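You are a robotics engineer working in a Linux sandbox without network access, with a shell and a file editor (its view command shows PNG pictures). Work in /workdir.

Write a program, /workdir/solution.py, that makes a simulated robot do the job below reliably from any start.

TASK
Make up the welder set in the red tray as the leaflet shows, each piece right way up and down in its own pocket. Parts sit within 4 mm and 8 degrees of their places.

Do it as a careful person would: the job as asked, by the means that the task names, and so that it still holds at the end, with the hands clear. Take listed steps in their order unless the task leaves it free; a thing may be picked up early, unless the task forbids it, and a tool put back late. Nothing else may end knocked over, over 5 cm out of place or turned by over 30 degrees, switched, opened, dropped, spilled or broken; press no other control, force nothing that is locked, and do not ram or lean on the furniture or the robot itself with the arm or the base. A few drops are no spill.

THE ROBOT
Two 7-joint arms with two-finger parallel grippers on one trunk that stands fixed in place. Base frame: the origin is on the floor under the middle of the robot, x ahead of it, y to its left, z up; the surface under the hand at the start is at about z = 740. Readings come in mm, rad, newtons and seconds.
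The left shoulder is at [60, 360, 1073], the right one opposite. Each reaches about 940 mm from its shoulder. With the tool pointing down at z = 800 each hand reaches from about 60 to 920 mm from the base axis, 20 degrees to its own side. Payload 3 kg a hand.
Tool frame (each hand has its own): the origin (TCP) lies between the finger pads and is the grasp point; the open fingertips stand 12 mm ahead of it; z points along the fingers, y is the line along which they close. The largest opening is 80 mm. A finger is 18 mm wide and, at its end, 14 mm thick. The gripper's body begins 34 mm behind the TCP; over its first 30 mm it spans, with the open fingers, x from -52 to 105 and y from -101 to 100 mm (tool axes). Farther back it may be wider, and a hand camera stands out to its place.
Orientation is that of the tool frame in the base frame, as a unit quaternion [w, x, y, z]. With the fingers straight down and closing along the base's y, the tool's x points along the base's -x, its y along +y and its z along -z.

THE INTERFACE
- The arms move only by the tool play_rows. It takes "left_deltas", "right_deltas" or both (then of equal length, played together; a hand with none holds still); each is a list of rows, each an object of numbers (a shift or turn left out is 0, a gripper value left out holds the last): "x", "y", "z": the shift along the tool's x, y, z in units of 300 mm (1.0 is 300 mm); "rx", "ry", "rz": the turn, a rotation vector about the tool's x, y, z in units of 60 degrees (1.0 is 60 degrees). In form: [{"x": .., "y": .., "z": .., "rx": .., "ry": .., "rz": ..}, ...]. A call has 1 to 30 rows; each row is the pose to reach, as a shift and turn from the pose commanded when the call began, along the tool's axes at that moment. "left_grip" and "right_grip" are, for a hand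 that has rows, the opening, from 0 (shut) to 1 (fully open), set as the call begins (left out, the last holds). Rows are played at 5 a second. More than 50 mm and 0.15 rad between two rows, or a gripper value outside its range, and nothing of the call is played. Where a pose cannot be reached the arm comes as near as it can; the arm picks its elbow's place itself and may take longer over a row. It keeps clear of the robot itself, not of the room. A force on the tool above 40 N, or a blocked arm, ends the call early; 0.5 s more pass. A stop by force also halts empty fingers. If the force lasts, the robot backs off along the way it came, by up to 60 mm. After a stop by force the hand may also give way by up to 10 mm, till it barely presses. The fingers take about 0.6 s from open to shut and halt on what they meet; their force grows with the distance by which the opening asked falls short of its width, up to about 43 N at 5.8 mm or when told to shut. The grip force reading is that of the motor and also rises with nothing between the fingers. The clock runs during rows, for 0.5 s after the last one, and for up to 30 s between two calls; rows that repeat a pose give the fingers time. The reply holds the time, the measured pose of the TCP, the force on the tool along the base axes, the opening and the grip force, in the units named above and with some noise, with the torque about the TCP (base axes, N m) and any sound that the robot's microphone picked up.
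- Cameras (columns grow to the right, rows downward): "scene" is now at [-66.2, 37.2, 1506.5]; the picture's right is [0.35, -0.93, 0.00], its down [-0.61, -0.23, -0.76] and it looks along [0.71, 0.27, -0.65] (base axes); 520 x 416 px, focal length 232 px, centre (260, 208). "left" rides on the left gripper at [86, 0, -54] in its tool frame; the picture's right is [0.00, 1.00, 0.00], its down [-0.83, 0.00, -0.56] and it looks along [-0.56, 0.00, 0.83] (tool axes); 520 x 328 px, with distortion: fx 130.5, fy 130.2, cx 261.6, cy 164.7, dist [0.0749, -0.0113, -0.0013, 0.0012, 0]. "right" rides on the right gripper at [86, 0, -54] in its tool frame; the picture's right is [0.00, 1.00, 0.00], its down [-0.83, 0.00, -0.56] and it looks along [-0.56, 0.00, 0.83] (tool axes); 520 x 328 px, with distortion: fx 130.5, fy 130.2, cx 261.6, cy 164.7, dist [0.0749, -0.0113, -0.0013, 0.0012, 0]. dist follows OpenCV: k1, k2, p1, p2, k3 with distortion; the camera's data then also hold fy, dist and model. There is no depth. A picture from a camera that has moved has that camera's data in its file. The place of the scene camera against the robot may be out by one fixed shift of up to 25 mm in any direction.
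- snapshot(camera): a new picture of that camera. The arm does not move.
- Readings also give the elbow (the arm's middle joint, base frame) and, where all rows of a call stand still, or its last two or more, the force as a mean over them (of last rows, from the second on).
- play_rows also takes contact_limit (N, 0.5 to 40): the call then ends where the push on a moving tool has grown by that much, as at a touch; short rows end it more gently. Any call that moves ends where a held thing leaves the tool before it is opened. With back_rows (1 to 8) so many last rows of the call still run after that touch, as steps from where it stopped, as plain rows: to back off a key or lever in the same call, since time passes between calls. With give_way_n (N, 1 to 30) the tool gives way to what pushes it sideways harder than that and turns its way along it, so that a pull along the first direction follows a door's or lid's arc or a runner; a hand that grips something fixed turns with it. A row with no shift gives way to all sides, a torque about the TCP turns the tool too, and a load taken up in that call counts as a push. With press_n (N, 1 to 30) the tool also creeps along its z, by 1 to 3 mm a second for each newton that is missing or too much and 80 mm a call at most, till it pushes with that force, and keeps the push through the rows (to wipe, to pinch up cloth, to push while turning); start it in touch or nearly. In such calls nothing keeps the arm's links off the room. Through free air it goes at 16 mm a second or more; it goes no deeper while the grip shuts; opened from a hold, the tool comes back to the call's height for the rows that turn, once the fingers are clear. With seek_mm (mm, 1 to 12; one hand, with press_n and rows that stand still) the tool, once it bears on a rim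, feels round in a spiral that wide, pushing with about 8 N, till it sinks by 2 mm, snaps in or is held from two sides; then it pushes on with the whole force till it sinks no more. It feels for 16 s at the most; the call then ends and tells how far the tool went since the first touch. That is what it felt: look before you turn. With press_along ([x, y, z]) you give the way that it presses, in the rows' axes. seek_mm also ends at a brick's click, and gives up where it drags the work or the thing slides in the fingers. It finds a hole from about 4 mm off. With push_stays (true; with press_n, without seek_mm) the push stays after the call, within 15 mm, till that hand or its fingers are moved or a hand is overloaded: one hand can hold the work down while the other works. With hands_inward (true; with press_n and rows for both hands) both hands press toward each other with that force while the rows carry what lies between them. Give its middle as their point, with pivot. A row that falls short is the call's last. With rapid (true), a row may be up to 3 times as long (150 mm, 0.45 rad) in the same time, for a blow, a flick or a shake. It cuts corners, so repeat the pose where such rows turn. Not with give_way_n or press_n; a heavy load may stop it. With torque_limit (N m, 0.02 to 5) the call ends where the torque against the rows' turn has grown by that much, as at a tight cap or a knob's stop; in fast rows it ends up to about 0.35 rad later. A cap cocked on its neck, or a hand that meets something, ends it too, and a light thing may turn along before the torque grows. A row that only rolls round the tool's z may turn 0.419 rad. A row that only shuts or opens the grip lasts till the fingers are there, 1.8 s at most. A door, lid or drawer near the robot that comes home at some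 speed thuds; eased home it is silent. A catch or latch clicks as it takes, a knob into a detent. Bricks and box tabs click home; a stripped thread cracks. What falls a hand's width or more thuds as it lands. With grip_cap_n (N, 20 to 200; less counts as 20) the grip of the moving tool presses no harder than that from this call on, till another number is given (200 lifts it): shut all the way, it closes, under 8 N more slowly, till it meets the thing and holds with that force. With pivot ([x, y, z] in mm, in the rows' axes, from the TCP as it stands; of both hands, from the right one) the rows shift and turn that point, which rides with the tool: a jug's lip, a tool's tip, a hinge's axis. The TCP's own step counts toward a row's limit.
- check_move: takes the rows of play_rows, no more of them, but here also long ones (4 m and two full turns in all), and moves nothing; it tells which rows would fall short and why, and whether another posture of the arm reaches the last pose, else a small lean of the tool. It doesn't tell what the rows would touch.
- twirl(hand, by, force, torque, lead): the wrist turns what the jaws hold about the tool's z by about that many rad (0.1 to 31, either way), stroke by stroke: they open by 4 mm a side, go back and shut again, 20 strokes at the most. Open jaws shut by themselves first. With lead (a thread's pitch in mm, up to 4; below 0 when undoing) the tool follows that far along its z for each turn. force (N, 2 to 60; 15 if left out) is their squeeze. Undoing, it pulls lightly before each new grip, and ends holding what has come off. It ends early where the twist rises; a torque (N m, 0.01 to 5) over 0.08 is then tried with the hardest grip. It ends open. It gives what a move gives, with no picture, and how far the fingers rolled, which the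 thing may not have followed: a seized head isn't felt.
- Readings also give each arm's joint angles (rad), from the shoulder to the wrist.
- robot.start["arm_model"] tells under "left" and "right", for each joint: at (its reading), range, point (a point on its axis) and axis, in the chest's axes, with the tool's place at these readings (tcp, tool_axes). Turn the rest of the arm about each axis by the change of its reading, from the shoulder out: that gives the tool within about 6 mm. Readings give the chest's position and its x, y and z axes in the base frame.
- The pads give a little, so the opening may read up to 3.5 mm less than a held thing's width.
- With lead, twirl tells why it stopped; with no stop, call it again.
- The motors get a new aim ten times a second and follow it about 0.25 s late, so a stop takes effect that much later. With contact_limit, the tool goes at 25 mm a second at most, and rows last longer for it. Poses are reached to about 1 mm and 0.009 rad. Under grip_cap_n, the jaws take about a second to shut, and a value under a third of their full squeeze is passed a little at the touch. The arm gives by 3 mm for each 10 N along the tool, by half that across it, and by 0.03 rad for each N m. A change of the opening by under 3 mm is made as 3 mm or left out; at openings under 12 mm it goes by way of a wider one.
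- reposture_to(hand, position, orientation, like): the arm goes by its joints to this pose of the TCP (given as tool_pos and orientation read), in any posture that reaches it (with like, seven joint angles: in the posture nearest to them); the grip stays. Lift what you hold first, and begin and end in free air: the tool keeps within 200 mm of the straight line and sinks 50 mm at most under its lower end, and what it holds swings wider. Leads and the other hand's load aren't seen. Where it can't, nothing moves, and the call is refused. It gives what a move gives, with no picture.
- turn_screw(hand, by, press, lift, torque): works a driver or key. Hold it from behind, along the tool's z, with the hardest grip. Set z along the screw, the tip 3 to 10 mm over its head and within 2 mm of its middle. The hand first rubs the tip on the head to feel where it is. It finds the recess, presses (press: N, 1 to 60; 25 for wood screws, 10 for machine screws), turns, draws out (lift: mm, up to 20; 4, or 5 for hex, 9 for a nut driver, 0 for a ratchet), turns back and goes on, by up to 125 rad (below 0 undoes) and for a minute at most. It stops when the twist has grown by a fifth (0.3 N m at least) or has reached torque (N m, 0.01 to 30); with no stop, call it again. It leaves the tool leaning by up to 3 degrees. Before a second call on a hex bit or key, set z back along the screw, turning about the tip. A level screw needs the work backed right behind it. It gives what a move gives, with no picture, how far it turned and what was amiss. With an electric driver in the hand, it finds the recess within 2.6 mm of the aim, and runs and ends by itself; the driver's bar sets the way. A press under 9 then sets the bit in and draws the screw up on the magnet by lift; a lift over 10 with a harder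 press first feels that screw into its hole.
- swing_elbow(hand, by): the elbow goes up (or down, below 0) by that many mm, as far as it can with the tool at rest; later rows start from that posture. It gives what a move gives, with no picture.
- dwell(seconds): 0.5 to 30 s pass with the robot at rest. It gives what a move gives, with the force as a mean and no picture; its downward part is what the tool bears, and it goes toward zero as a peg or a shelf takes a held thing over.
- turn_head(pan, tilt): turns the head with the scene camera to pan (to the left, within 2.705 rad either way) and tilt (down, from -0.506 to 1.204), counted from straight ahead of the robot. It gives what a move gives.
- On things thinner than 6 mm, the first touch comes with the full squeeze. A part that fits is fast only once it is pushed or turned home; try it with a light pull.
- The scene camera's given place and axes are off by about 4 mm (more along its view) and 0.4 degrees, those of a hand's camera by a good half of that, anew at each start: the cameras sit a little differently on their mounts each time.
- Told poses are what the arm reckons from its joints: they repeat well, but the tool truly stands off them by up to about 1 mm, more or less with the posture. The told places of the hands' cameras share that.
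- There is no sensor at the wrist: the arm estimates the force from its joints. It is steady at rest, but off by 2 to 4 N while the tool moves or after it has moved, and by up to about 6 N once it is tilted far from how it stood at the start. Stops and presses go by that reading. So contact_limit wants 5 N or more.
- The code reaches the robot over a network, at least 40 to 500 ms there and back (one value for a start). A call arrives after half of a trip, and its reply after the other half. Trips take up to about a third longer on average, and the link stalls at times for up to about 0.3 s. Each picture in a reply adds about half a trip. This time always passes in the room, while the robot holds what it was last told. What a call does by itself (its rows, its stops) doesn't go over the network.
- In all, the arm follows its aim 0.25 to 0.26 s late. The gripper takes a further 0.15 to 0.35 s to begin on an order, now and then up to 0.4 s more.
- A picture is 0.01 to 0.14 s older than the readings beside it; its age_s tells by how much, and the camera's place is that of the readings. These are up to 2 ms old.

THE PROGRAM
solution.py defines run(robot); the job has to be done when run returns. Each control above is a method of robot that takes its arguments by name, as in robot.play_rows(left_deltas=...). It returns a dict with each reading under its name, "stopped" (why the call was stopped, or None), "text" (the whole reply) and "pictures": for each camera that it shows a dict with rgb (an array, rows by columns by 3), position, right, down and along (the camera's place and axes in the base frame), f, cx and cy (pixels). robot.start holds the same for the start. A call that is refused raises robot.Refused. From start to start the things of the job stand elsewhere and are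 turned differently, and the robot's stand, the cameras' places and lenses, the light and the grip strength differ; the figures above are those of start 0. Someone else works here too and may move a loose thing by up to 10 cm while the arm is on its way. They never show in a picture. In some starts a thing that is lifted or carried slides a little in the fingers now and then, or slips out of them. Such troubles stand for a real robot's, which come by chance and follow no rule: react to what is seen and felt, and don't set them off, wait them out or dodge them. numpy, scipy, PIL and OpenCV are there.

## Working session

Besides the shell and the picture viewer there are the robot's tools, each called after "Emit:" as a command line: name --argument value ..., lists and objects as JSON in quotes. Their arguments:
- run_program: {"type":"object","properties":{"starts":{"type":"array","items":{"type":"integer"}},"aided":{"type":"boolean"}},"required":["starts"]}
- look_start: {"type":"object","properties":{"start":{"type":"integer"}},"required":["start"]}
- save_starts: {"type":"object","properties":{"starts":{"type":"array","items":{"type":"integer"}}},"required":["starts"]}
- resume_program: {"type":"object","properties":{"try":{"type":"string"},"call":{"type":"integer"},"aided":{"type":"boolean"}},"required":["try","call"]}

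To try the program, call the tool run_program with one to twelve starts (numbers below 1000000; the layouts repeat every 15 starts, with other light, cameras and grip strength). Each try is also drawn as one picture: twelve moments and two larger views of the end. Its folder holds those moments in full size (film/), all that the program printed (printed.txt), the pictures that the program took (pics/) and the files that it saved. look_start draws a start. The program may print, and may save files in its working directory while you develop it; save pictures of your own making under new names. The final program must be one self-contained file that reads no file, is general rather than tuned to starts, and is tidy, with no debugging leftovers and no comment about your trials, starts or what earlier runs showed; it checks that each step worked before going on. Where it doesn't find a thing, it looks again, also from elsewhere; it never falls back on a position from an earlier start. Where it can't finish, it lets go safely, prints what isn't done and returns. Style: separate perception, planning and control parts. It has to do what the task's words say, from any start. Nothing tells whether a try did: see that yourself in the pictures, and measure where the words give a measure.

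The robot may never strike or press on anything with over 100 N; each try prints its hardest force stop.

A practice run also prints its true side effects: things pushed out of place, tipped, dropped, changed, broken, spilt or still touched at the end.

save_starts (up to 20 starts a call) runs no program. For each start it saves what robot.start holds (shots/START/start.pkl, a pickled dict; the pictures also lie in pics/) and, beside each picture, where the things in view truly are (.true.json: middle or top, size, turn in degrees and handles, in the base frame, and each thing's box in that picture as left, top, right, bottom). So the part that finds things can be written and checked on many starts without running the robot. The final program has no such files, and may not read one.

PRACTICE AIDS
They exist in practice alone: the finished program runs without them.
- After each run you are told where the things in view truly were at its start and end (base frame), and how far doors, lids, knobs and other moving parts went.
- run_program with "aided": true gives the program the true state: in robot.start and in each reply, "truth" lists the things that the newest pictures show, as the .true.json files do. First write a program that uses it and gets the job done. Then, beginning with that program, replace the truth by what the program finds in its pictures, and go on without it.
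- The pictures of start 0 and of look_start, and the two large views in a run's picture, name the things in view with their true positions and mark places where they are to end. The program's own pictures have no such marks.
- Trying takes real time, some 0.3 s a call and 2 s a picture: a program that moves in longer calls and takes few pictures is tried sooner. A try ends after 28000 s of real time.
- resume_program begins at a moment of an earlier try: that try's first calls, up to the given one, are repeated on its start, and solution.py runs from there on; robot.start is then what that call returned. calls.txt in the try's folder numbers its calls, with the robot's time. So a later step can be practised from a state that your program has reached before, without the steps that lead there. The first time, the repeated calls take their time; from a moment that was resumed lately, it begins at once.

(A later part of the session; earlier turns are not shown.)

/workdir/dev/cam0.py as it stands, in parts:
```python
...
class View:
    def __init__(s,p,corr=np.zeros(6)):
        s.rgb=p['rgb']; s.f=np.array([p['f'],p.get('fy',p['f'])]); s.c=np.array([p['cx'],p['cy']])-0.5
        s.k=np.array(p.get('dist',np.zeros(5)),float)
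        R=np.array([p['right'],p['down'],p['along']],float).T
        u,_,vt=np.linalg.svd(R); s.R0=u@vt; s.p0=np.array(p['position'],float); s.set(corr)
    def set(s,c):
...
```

View /workdir/v/m1.png

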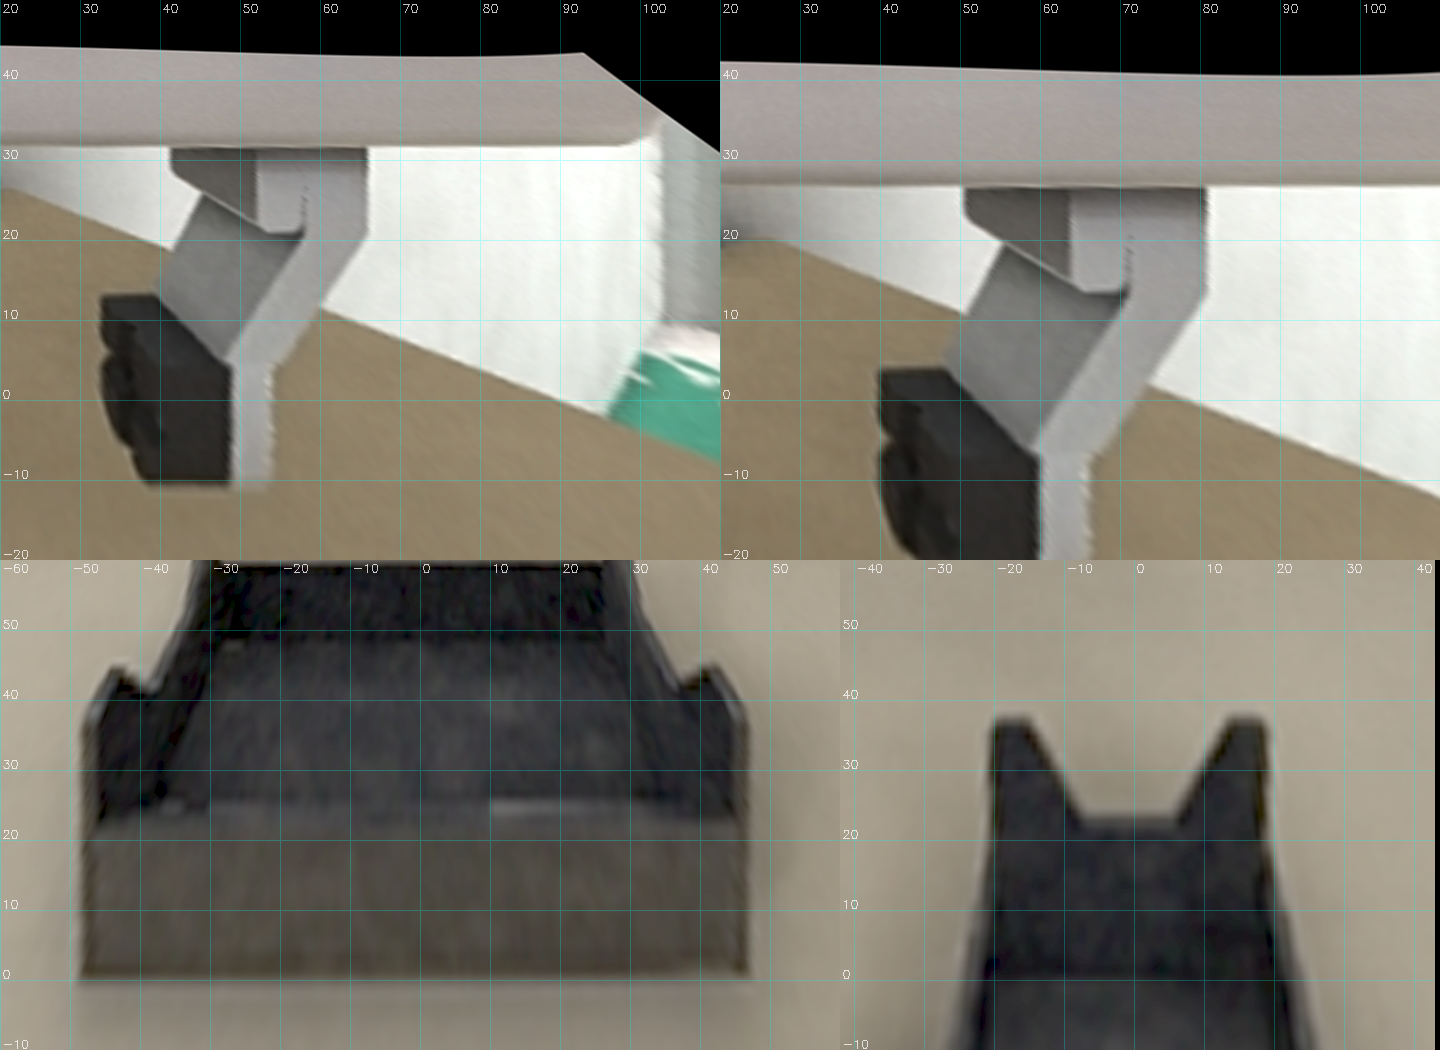

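```bash
mkdir -p /workdir/src; cd /workdir; cat > src/00_geometry.py <<'E'
"""Makes up the welder set in its moulded tray, in the leaflet's order.

The left arm does the work, guided by its hand camera; the right arm stands aside.
Lengths are in mm, angles in rad, and poses are 4 x 4 matrices in the base frame.

Parts of this file: geometry, the set, perception, planning, control, the job.
"""

from dataclasses import dataclass
from functools import lru_cache
from itertools import product

import cv2
import numpy as np
from scipy import ndimage
from scipy.optimize import linear_sum_assignment
from scipy.spatial.transform import Rotation

# ======================================================================================
# Geometry
# ======================================================================================

DEG = np.pi / 180
TABLE_Z = 740.0


def shift(x=0.0, y=0.0, z=0.0):
    pose = np.eye(4)
    pose[:3, 3] = x, y, z
    return pose


def turn(x=0.0, y=0.0, z=0.0):
    """The turn by a rotation vector."""
    pose = np.eye(4)
    pose[:3, :3] = cv2.Rodrigues(np.array([x, y, z], float))[0]
    return pose


def step(twist):
    """The pose given by three shifts and a rotation vector."""
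    return shift(*twist[:3]) @ turn(*twist[3:])


def twist_of(pose):
    return np.r_[pose[:3, 3], Rotation.from_matrix(pose[:3, :3]).as_rotvec()]


def inverse(pose):
    return np.linalg.inv(pose)


def apply(pose, points):
    return np.asarray(points, float) @ pose[:3, :3].T + pose[:3, 3]


def on_table(x, y, yaw=0.0):
    return shift(x, y, TABLE_Z) @ turn(z=yaw)


def yaw_of(pose):
    return np.arctan2(pose[1, 0], pose[0, 0])


def tilt_of(pose):
    return np.arccos(np.clip(pose[2, 2], -1, 1))


def wrap(angle):
    return (angle + np.pi) % (2 * np.pi) - np.pi


def distance(a, b):
    return np.linalg.norm(a[:3, 3] - b[:3, 3])


def angle_between(a, b):
    return np.linalg.norm(twist_of(inverse(a) @ b)[3:])


def circle(radius, z, x=0.0, y=0.0, corners=32):
    angles = (np.arange(corners) + 0.5) * 2 * np.pi / corners
    return np.c_[x + radius * np.cos(angles), y + radius * np.sin(angles), np.full(corners, z)]


def lathe(*profile):
    """The corners of a convex turned body from its (radius, z) pairs."""
    return np.vstack([circle(radius, z) for radius, z in profile])


def box(xs, ys, zs):
    return np.array(list(product(xs, ys, zs)), float)


E
cat > src/10_set.py <<'E'
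# ======================================================================================
# The set: shapes of the tray, the pieces and the leaflet, and what goes where
# ======================================================================================

# Mixes of the white-balanced red, green and blue that rise on leaving a colour.
CONTRAST = {
    "dark": (1.0, 0.0, 0.0),
    "hole": (0.0, 1.0, 0.0),
    "red": (-1.0, 1.0, 0.0),
    "green": (1.0, -1.0, 0.0),
    "blue": (1.0, 0.0, -1.0),
    "yellow": (0.0, -1.0, 1.0),
    "light": (0.0, 0.0, -1.0),
    "paper": (1.5, 0.0, -1.5),
}


@dataclass(eq=False)
class Outline:
    """Convex bodies of one colour whose common silhouette shows as an edge.

    A mark is flat, faces along `facing` and shows from that side only.
    """
    colour: str
    bodies: list
    facing: tuple = None


@dataclass(eq=False)
class Shape:
    """A rigid thing, its origin under its middle. The first outline is the main one."""
    outlines: list
    others: tuple = ()

    @property
    def bodies(self):
        solid = [outline for outline in self.outlines if outline.facing is None]
        return [body for outline in solid for body in outline.bodies] + list(self.others)


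@dataclass(eq=False)
class Piece:
    name: str
    kind: str
    shape: Shape
    pocket: tuple       # its middle, in the tray's frame
    depth: float        # of the pocket
    width: float        # between the fingers
    top: float          # height of the faces that the fingers hold


UP = (0.0, 0.0, 1.0)
TRAY_TOP = 24.0
DIE_SIZES = {20: (-134, 28), 25: (-80, 30), 32: (-18, 33), 40: (52, 36)}


def socket_die(size):
    x, height = DIE_SIZES[size]
    radius = size / 2 + 6
    shape = Shape([Outline("dark", [lathe((radius, 0.5), (radius, height - 0.5))]),
                   Outline("dark", [circle(size / 2, height)], UP)])
    return Piece(f"{size} mm socket die", "die", shape, (x, -27), 12, 2 * radius, height)


def spigot_die(size):
    x, height = DIE_SIZES[size]
    radius, height = size / 2, height + 2
    shape = Shape([Outline("dark", [lathe((radius + 3, 0.5), (radius + 3, 8)),
                                    lathe((radius, 8), (radius, height - 0.5))]),
                   Outline("dark", [circle(7, height)], UP)])
    return Piece(f"{size} mm spigot die", "die", shape, (x, -87), 10, size, height)


def tape_measure():
    shape = Shape([Outline("blue", [lathe((25, 0), (26, 1), (26, 19), (25, 20))]),
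                   Outline("light", [circle(10, 21)], UP)])
    return Piece("tape measure", "tape", shape, (-108, 28), 10, 52, 20)


def wax_marker():
    section = circle(8 / np.cos(np.pi / 8), 0, corners=8)
    halves = [np.array([(x, y, z + 8) for x, z, _ in section for y in ends])
              for ends in ((-49, -8), (8, 49))]
    shape = Shape([Outline("yellow", halves)], (box((-8, 8), (-8, 8), (0, 16)),))
    return Piece("wax marker", "marker", shape, (149, -62), 8, 16, 16)


def welder_stand():
    horns = [np.array([(side * x, end * y, z) for y in (45.5, 48)
                       for x, z in ((7, 23), (20, 23), (20, 38), (15, 38))])
             for side, end in product((-1, 1), repeat=2)]
    shape = Shape([Outline("dark", [box((-20, 20), (-48, 48), (0, 24))] + horns)])
    return Piece("welder stand", "stand", shape, (112, -62), 14, 40, 24)


def pipe_welder():
    housing = np.array([(x, y, z) for z in (0, 43)
                        for x, y in ((-57, -46), (-7, -47), (-7, 52), (-57, 49))])
    foot = box((-60, -49), (-52, 0), (0, 43))
    handle = np.array([(x, y + 21, z + 21) for y, z, _ in circle(15, 0) for x in (-7, 118)])
    blade = np.array([(x, 21 + side * y, z) for z in (12, 31) for side in (-1, 1)
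                      for x, y in ((-144.5, 12), (-140, 16.5), (-76, 19))])
    screws = [circle(3.5, 43, x, y, 12) for x, y in ((-29, 45.5), (-43, -40), (-14, -41))]
    bores = [circle(3.5, 31, x, 21, 12) for x in (-129, -104)]
    collar = box((-75, -57), (0, 43), (4, 39))
    grille = box((-66, -57), (-50, 0), (0, 39))
    knob = lathe((11, 43), (11, 56)) + (-29, -3, 0)
    cord = box((10, 125), (-47, -15), (0, 34))
    lead = box((118, 144.5), (-30, 26), (10, 26))
    shape = Shape([Outline("green", [housing, foot, handle]), Outline("light", [blade]),
                   Outline("hole", screws + bores, UP)], (collar, grille, knob, cord, lead))
    return Piece("pipe welder", "welder", shape, (0.7, 59.1), 16, 50, 43)


PIECES = ([socket_die(size) for size in DIE_SIZES] + [spigot_die(size) for size in DIE_SIZES]
          + [tape_measure(), wax_marker(), welder_stand(), pipe_welder()])


def moulded_tray():
    slab = np.vstack([circle(6, z, x, y, 12)
                      for x, y, z in product((-159, 159), (-119, 119), (0, TRAY_TOP))])
    wells = [circle(piece.shape.bodies[0][:, 0].max() + 0.8, TRAY_TOP, *piece.pocket)
             for piece in PIECES if piece.kind in ("die", "tape")]
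    slots = [box(xs, ys, (TRAY_TOP,)) for xs, ys in (
        ((91.2, 132.8), (-110.7, -13.3)), ((139.9, 158.1), (-111.9, -12.1)),
        ((-145.0, -60.0), (64.4, 103.6)), ((-74.5, -2.9), (57.7, 112.0)),
        ((-66.5, -2.9), (6.2, 70.0)), ((-10.0, 146.4), (10.6, 103.2)))]
    return Shape([Outline("red", [slab]), Outline("dark", wells + slots, UP)])


TRAY = moulded_tray()
LEAFLET = Shape([Outline("paper", [np.array([(x, y, z) for x in (-210, 210)
                                             for y, z in ((-96, 0), (57, 265), (96, 0))])])])


def seat(piece, tray):
    """The pose of a piece that is down in its pocket."""
    return tray @ shift(*piece.pocket, TRAY_TOP - piece.depth)


E
cat > src/20_view.py <<'E'
# ======================================================================================
# Perception, 1: pictures, and fitting a shape's edges to them
# ======================================================================================

class Camera:
    """What is learnt about the hand camera while the program runs."""

    def __init__(self):
        self.correction = np.eye(4)     # from its told pose to its true one
        self.slack = 6.0                # how far that may still be out
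        self.table_colour = np.ones(3)


class View:
    """One picture of the hand camera, with the pose and opening of the hand."""

    def __init__(self, picture, camera, tool, opening):
        self.camera, self.tool, self.opening = camera, tool, opening
        self.rgb = cv2.GaussianBlur(np.asarray(picture["rgb"], np.float32), (0, 0), 0.6)
        self.focal = np.array([picture["f"], picture.get("fy", picture["f"])])
        self.centre = np.array([picture["cx"], picture["cy"]]) - 0.5
        self.distortion = np.array(picture.get("dist", np.zeros(5)), float)
        self.told = shift(*picture["position"])
        axes = np.array([picture[axis] for axis in ("right", "down", "along")], float).T
        self.told[:3, :3] = Rotation.from_matrix(axes).as_matrix()

    @property
    def pose(self):
        return self.told @ self.camera.correction

    def project(self, points):
        """Pixels of points; those far outside the lens's field land outside the picture."""
        local = apply(inverse(self.pose), points)
        x, y = (local[:, :2] / np.maximum(local[:, 2:], 1e-3)).T
        k1, k2, p1, p2, k3 = self.distortion
        r2 = np.minimum(x * x + y * y, 5.0)
        gain = 1 + r2 * (k1 + r2 * (k2 + r2 * k3))
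        bent = np.c_[x * gain + 2 * p1 * x * y + p2 * (r2 + 2 * x * x),
                     y * gain + 2 * p2 * x * y + p1 * (r2 + 2 * y * y)]
        return np.where(r2[:, None] < 5.0, bent * self.focal + self.centre, -1e3)

    def colours(self, pixels):
        """White-balanced colours at pixels; the table is about (1, 1, 1)."""
        rows, columns = pixels[..., 1], pixels[..., 0]
        planes = [ndimage.map_coordinates(self.rgb[..., k], [rows, columns], order=1,
                                          mode="nearest") for k in range(3)]
        return np.stack(planes, -1) / self.camera.table_colour

    def sees(self, points, covers=()):
        """Which points are in the picture, clear of the gripper and of the given bodies."""
        pixels = self.project(points)
        seen = np.all((pixels > 3) & (pixels < np.array(self.rgb.shape[1::-1]) - 4), axis=1)
        seen[seen] = ~self._behind_gripper(points[seen])
        for body in covers:
            seen[seen] = ~self.overlaps(points[seen], body, 1.5)
        return seen

    def _behind_gripper(self, points):
        to_tool = inverse(self.tool)
        eye = apply(to_tool, self.pose[:3, 3])
        rays = apply(to_tool, points) - eye
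        margin = 1.5 + self.camera.slack
        hidden = np.zeros(len(points), bool)
        for x in (9.0, 3.0, -3.0, -9.0):
            _, y, z = (eye + rays * (x - eye[0]) / np.minimum(rays[:, :1], -1e-3)).T
            outward = abs(y) - self.opening / 2
            thickness = 14 + 12 * np.clip((-z - 4) / 17, 0, 1)
            hidden |= (z < 11 + margin) & (outward > -margin) & (outward < thickness + margin)
            hidden |= z < -32 + margin
        return hidden

    def flatten(self, points):
        """Central projection onto a level plane, where silhouettes are easy to find."""
        rays = points - self.pose[:3, 3]
        drop = np.maximum(-rays[:, 2:], 5.0)
        return rays[:, :2] / drop, drop[:, 0]

    def silhouette(self, body):
        """Indices of a convex body's corners along its silhouette, anticlockwise from above."""
        return cv2.convexHull(self.flatten(body)[0].astype(np.float32), returnPoints=False)[:, 0]

    def overlaps(self, points, body, margin):
        """Which points lie within the margin of a convex body's silhouette."""
        corners = self.flatten(body)[0][self.silhouette(body)]
        sides = np.roll(corners, -1, axis=0) - corners
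        normals = sides[:, ::-1] * (1, -1) / (np.linalg.norm(sides, axis=1)[:, None] + 1e-12)
        flat, drop = self.flatten(points)
        beyond = flat @ normals.T - np.sum(corners * normals, axis=1)
        return beyond.max(axis=1, initial=-np.inf) * drop < margin


@dataclass
class Edges:
    """Edge measurements along a shape's outline."""
    points: np.ndarray      # on the shape
    slopes: np.ndarray      # pixels that the edge moves outward for each mm a point moves
    misses: np.ndarray      # pixels that the picture's edge lies further out
    found: np.ndarray       # whether the picture has an edge there at all


def outline_points(view, outline, pose):
    """Points along an outline's silhouette, and the direction it runs in at each."""
    bodies = [apply(pose, body) for body in outline.bodies]
    eye = view.pose[:3, 3]
    points, tangents = [], []
    for body in bodies:
        corners = body[view.silhouette(body)]
        sides = np.roll(corners, -1, axis=0) - corners
        marks = np.r_[0, np.cumsum(np.linalg.norm(np.cross(sides, eye - corners), axis=1)
                                   / np.sum((eye - corners) ** 2, axis=1))] * view.focal[0]
        count = int(np.clip(marks[-1] / 2.0, 10, 250))
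        places = (np.arange(count) + 0.5) * marks[-1] / count
        side = np.searchsorted(marks, places) - 1
        share = (places - marks[side]) / (marks[side + 1] - marks[side])
        along = corners[side] + sides[side] * share[:, None]
        keep = np.ones(count, bool)
        for other in bodies:
            if other is not body and bounds_meet(view, body, other):
                keep &= ~view.overlaps(along, other, 0.5)
        if outline.facing is not None:
            sight = eye - along
            keep &= sight @ (pose[:3, :3] @ outline.facing) > 0.3 * np.linalg.norm(sight, axis=1)
        points.append(along[keep])
        tangents.append(sides[side][keep])
    tangents = np.vstack(tangents)
    return np.vstack(points), tangents / np.linalg.norm(tangents, axis=1)[:, None]


def bounds_meet(view, a, b):
    a, b = view.flatten(a)[0], view.flatten(b)[0]
    return np.all(a.min(axis=0) <= b.max(axis=0)) and np.all(b.min(axis=0) <= a.max(axis=0))


def measure_edges(view, shape, pose, reach, covers=(), floor=-np.inf):
    """Looks for each outline of a shape within `reach` pixels of where the pose puts it."""
    places = np.arange(-reach - 0.5, reach + 0.51, 0.5)
    offsets = places[1:-1]
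    parts = []
    for outline in shape.outlines:
        points, tangents = outline_points(view, outline, pose)
        seen = view.sees(points, covers) & (points[:, 2] > floor)
        points, tangents = points[seen], tangents[seen]
        pixels = view.project(points)
        jacobian = np.stack([view.project(points + 0.01 * axis) - pixels
                             for axis in np.eye(3)], axis=2) / 0.01
        along = np.einsum("nij,nj->ni", jacobian, tangents)
        normals = along[:, ::-1] * (-1, 1) / (np.linalg.norm(along, axis=1)[:, None] + 1e-12)
        profiles = view.colours(pixels[:, None] + normals[:, None] * places[:, None])
        profiles = profiles @ CONTRAST[outline.colour]
        rise = profiles[:, 2:] - profiles[:, :-2]
        peaks = (rise[:, 1:-1] >= rise[:, :-2]) & (rise[:, 1:-1] > rise[:, 2:])
        merit = peaks * rise[:, 1:-1] * np.exp(-0.5 * (offsets[1:-1] / reach) ** 2)
        best = merit.argmax(axis=1) + 1
        before, peak, after = (rise[np.arange(len(best)), best + k] for k in (-1, 0, 1))
        fine = np.clip(0.25 * (after - before) / np.maximum(2 * peak - before - after, 1e-6),
                       -0.25, 0.25)
        parts.append((points, np.einsum("ni,nij->nj", normals, jacobian), offsets[best] + fine,
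                      merit.max(axis=1) > 0.035))
    return Edges(*(np.concatenate(column) for column in zip(*parts)))


def edge_equations(edges, frame):
    """How each edge moves when its point moves by a twist in the axes of a frame."""
    levers = edges.points - frame[:3, 3]
    return np.c_[edges.slopes @ frame[:3, :3], np.cross(levers, edges.slopes) @ frame[:3, :3]]


def solve_robustly(equations, misses, spread, offset, scale):
    """The step that best closes the misses, with outliers played down and a prior."""
    change = np.zeros(len(spread))
    prior = 1 / np.maximum(spread, 1e-7) ** 2
    for _ in range(5):
        weights = 1 / (1 + ((misses - equations @ change) / scale) ** 2)
        weighted = equations.T * weights
        change = np.linalg.solve(weighted @ equations + np.diag(prior),
                                 weighted @ misses - prior * offset)
    return change


@dataclass
class Fit:
    pose: np.ndarray
    score: float        # the share of the outline in view that has an edge right on it
    count: int          # of outline points in view


LYING_FLAT = np.array([30, 30, 0, 0, 0, 0.5])


def fit_shape(shape, views, pose, spread=LYING_FLAT, reach=6.0, frame=None, covers=(),
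              floor=-np.inf):
    """Moves a shape, by twists in the axes of `frame`, until its edges meet the pictures'.

    `spread` tells how far each of the six may go; the frame is level and at the shape
    unless given.
    """
    frame = shift(*pose[:3, 3]) if frame is None else frame
    twist, fitted = np.zeros(6), pose
    for span in np.geomspace(reach, 2.0, 3).round().tolist() + [2.0, 2.0]:
        edges = [measure_edges(view, shape, fitted, span, covers, floor) for view in views]
        moved = shift(*frame[:3, :3] @ twist[:3]) @ frame
        equations = np.vstack([edge_equations(e, moved)[e.found] for e in edges])
        misses = np.concatenate([e.misses[e.found] for e in edges])
        change = solve_robustly(equations, misses, spread, twist, span / 5)
        twist += change
        fitted = frame @ step(twist) @ inverse(frame) @ pose
    count = sum(len(e.found) for e in edges)
    score = np.sum(np.exp(-0.5 * ((misses - equations @ change) / 0.6) ** 2)) / max(count, 1)
    return Fit(fitted, score, count)


def calibrate(camera, views, tray, covers=()):
    """Finds the camera's true place on the hand from views of the tray; gives the tray's pose."""
    spread = np.array([5, 5, 5, 0.01, 0.01, 0.01, 30, 30, 1.0, 0, 0, 0.5])
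    for span in (5.0, 3.0, 2.0, 2.0):
        edges = [measure_edges(view, TRAY, tray, span, covers) for view in views]
        equations = np.vstack([np.c_[-edge_equations(e, view.pose), edge_equations(e, tray)][e.found]
                               for e, view in zip(edges, views)])
        misses = np.concatenate([e.misses[e.found] for e in edges])
        offset = np.r_[twist_of(camera.correction), 0, 0, tray[2, 3] - TABLE_Z, 0, 0, 0]
        change = solve_robustly(equations, misses, spread, offset, span / 5)
        camera.correction = camera.correction @ step(change[:6])
        tray = tray @ step(change[6:])
    camera.slack = 1.0
    return tray


E
cat > dev/lib.py <<'E'
import glob,pickle,re,sys,time
exec(''.join(open(f).read() for f in sorted(glob.glob('/workdir/src/*.py'))),globals())
np.set_printoptions(precision=2,suppress=True,linewidth=200)
MOUNT=shift(86.2,0,-54.1); MOUNT[:3,:3]=np.array([[0,1,0],[-.8265,0,-.5629],[-.5629,0,.8265]]).T
def mkview(p,cam,opening=80):
    v=View(p,cam,np.eye(4),opening); v.tool=v.told@inverse(MOUNT); v.raw=p['rgb']; return v
WORD={20:'twenty',25:'twenty-five',32:'thirty-two',40:'forty'}
def truename(p):
    if p.kind=='die':
        n,_,k,_=p.name.split(); return f'{WORD[int(n)]} millimetre {k} die'
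    return {'tape':'round tape measure','marker':'wax marker','stand':'welder stand','welder':'tested pipe welder'}[p.kind]
def truepose(T,name):
    t=[t for t in T if t['name']==name]
    return on_table(*t[0]['centre'][:2],t[0]['yaw']*DEG) if t else None
def draw(v,items,sc=3,covers=(),gamma=1.0,crop=None):
    im=cv2.resize((255*(v.raw[...,::-1]/255.)**gamma).astype(np.uint8),None,fx=sc,fy=sc,interpolation=cv2.INTER_CUBIC)
    for sh,po in items:
        e=measure_edges(v,sh,po,2.0,covers)
        for q,m,f in zip(v.project(e.points),e.misses,e.found):
            cv2.circle(im,tuple(int(round(a*8)) for a in (q+.5)*sc-.5),8,(255,255,0) if f and abs(m)<.7 else (0,255,255) if f else (255,0,255),-1,cv2.LINE_AA,3)
    if crop is not None:
        c=v.project(np.array([crop[0]],float))[0]; im=cv2.getRectSubPix(im,(crop[1]*sc,crop[2]*sc),tuple(map(float,c*sc)))
    return im[::-1,::-1].copy()
def sheet(ims,nc,path='/workdir/v/m1.png'):
    ims=list(ims)
    while len(ims)%nc: ims.append(ims[0]*0)
    cv2.imwrite(path,np.vstack([np.hstack(ims[i:i+nc]) for i in range(0,len(ims),nc)]))
E
cat > /tmp/o.py <<'E'
exec(open('/workdir/dev/lib.py').read())
S=pickle.load(open('dev/survey.pkl','rb'))
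for s,(L,T) in S.items():
    cam=Camera(); vs=[mkview(l[2],cam) for l in L[:7]]
    cam.table_colour=np.median([np.median(v.rgb[10:150,150:370].reshape(-1,3),0) for v in vs],0)
    t0=time.time(); tt=truepose(T,'moulded set tray')
    tr=calibrate(cam,vs,tt)
    c=twist_of(cam.correction); 
    f=fit_shape(TRAY,vs,tr); lt=truepose(T,'leaflet'); g=fit_shape(LEAFLET,vs,lt)
    print(s,c[:3],c[3:]/DEG,'tray',(tr-tt)[:3,3],round(wrap(yaw_of(tr)-yaw_of(tt))/DEG,2),round(f.score,2),'leaf',(g.pose-lt)[:2,3],round(g.score,2),round(time.time()-t0,1))
    r=[]
    for p in PIECES:
        tp=truepose(T,truename(p)); f=fit_shape(p.shape,vs,tp,reach=3); r.append(f'{distance(f.pose,tp):.1f}/{f.score:.2f}')
    print('    ',*r)
E
python3 /tmp/o.py
```

```text
0 [ 0.84 -1.21  0.02] [-0.22  0.15  0.03] tray [-1.05 -1.12  0.4 ] -0.11 0.92 leaf [-1.24 -0.1 ] 0.56 0.7
     1.3/0.73 1.1/0.72 0.7/0.68 0.8/0.74 1.0/0.77 1.6/0.62 1.1/0.78 1.1/0.82 1.1/0.64 1.1/0.73 0.6/0.79 1.1/0.54
1 [1.46 0.22 3.94] [ 0.17 -0.09 -0.16] tray [0.95 0.26 0.5 ] -0.08 0.92 leaf [1.   0.76] 0.57 0.7
     0.4/0.76 0.5/0.75 0.5/0.72 0.5/0.74 1.1/0.73 0.8/0.69 1.0/0.80 0.6/0.71 0.8/0.65 1.1/0.74 1.5/0.78 3.7/0.50
2 [-2.61 -2.24 -0.68] [-0.07  0.39 -0.32] tray [-0.37  0.83  0.61] 0.02 0.93 leaf [0.33 0.56] 0.47 0.7
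     0.3/0.76 0.4/0.75 0.8/0.74 1.0/0.70 0.6/0.69 0.6/0.68 0.5/0.79 0.7/0.80 1.7/0.59 1.0/0.68 1.7/0.76 2.7/0.48
3 [ 0.31 -1.75 -1.03] [ 0.07  0.02 -0.03] tray [-1.31  0.28 -0.19] -0.17 0.91 leaf [-1.14  0.58] 0.58 0.7
     1.6/0.72 1.0/0.75 1.5/0.65 1.1/0.70 1.2/0.72 1.5/0.71 1.0/0.72 1.2/0.78 1.2/0.62 1.3/0.75 0.9/0.70 2.2/0.49
4 [ 0.91  2.09 -6.11] [ 0.02 -0.06  0.27] tray [-0.26 -0.79  0.1 ] 0.06 0.83 leaf [0.41 0.68] 0.56 0.8
     1.3/0.57 1.0/0.52 2.0/0.53 0.3/0.57 0.5/0.56 1.9/0.58 0.6/0.55 0.3/0.64 1.4/0.59 0.2/0.70 1.3/0.57 3.0/0.41
5 [-1.37 -0.38 -1.02] [ 0.04  0.19 -0.21] tray [0.06 0.62 0.38] 0.38 0.87 leaf [0.5  0.86] 0.54 0.8
     0.5/0.67 0.9/0.69 0.5/0.58 0.5/0.60 0.7/0.61 0.8/0.55 0.2/0.66 0.8/0.64 0.4/0.52 1.0/0.67 1.5/0.69 3.0/0.46
6 [-2.77 -1.38  0.28] [0.03 0.1  0.11] tray [ 0.96 -0.36  0.02] -0.16 0.86 leaf [0.21 0.49] 0.49 0.8
     0.5/0.67 0.8/0.61 1.8/0.51 1.0/0.53 1.9/0.55 2.9/0.51 1.1/0.60 1.5/0.63 2.0/0.54 1.5/0.66 1.7/0.52 3.4/0.43
7 [0.7  2.34 2.23] [-0.18 -0.37  0.19] tray [-0.98 -0.52  0.23] 0.2 0.9 leaf [-0.43  0.14] 0.53 0.7
     1.3/0.63 1.2/0.60 0.9/0.63 1.5/0.68 0.7/0.62 1.7/0.64 0.9/0.67 0.5/0.73 1.7/0.60 1.1/0.75 1.1/0.57 5.2/0.47
8 [-0.46 -1.17 -2.16] [-0.21 -0.19  0.08] tray [-1.89  0.14  0.92] 0.47 0.91 leaf [-0.63  0.99] 0.63 0.7
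     1.9/0.70 1.1/0.69 1.4/0.73 1.8/0.70 1.4/0.66 1.2/0.67 1.1/0.75 1.6/0.79 2.5/0.62 1.3/0.66 2.0/0.74 1.7/0.51
9 [ 0.48 -0.54 -3.02] [0.06 0.13 0.11] tray [ 0.33 -0.06  0.17] 0.27 0.87 leaf [0.89 0.02] 0.53 0.7
     0.2/0.62 1.3/0.60 0.8/0.67 0.9/0.70 2.0/0.66 1.2/0.61 0.4/0.67 0.2/0.70 0.7/0.57 1.5/0.68 1.0/0.70 2.4/0.47
10 [1.03 0.69 0.95] [0.12 0.01 0.03] tray [ 1.21 -0.26  0.54] -0.15 0.91 leaf [2.41 0.63] 0.53 0.7
     1.0/0.76 1.2/0.73 1.8/0.71 1.9/0.68 2.2/0.71 1.2/0.75 1.7/0.77 2.3/0.80 1.1/0.56 1.9/0.72 1.7/0.75 3.6/0.49
11 [ 1.21 -0.02 -0.82] [ 0.08  0.04 -0.2 ] tray [1.02 0.47 0.89] -0.36 0.88 leaf [0.89 0.72] 0.51 0.7
     1.1/0.56 0.7/0.61 1.2/0.62 0.6/0.59 1.1/0.54 1.6/0.61 0.2/0.65 1.3/0.70 1.2/0.57 1.2/0.66 1.9/0.64 1.8/0.46
12 [-1.34 -0.1   5.67] [0.01 0.08 0.28] tray [-0.61 -0.44  0.18] -0.36 0.9 leaf [-0.61 -0.05] 0.62 0.7
     0.9/0.70 1.0/0.69 0.8/0.71 0.6/0.65 1.4/0.66 1.6/0.68 0.8/0.74 1.1/0.75 0.4/0.59 1.5/0.72 1.1/0.69 1.6/0.48
13 [-0.84 -2.51 -3.  ] [-0.11  0.15  0.36] tray [-0.28 -1.22  0.69] 0.41 0.92 leaf [ 0.41 -0.33] 0.52 0.7
     2.1/0.71 1.1/0.72 1.5/0.69 2.0/0.71 1.5/0.75 2.2/0.67 1.1/0.78 1.1/0.83 0.9/0.54 2.6/0.68 1.2/0.79 2.0/0.51
14 [1.09 0.48 0.85] [ 0.1  -0.04 -0.  ] tray [0.58 0.72 0.3 ] 0.62 0.87 leaf [-0.15  0.98] 0.5 0.7
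     2.0/0.63 1.2/0.60 1.0/0.59 0.7/0.64 1.0/0.59 1.0/0.58 1.5/0.60 1.3/0.67 0.9/0.63 1.6/0.69 1.1/0.54 2.9/0.40
```

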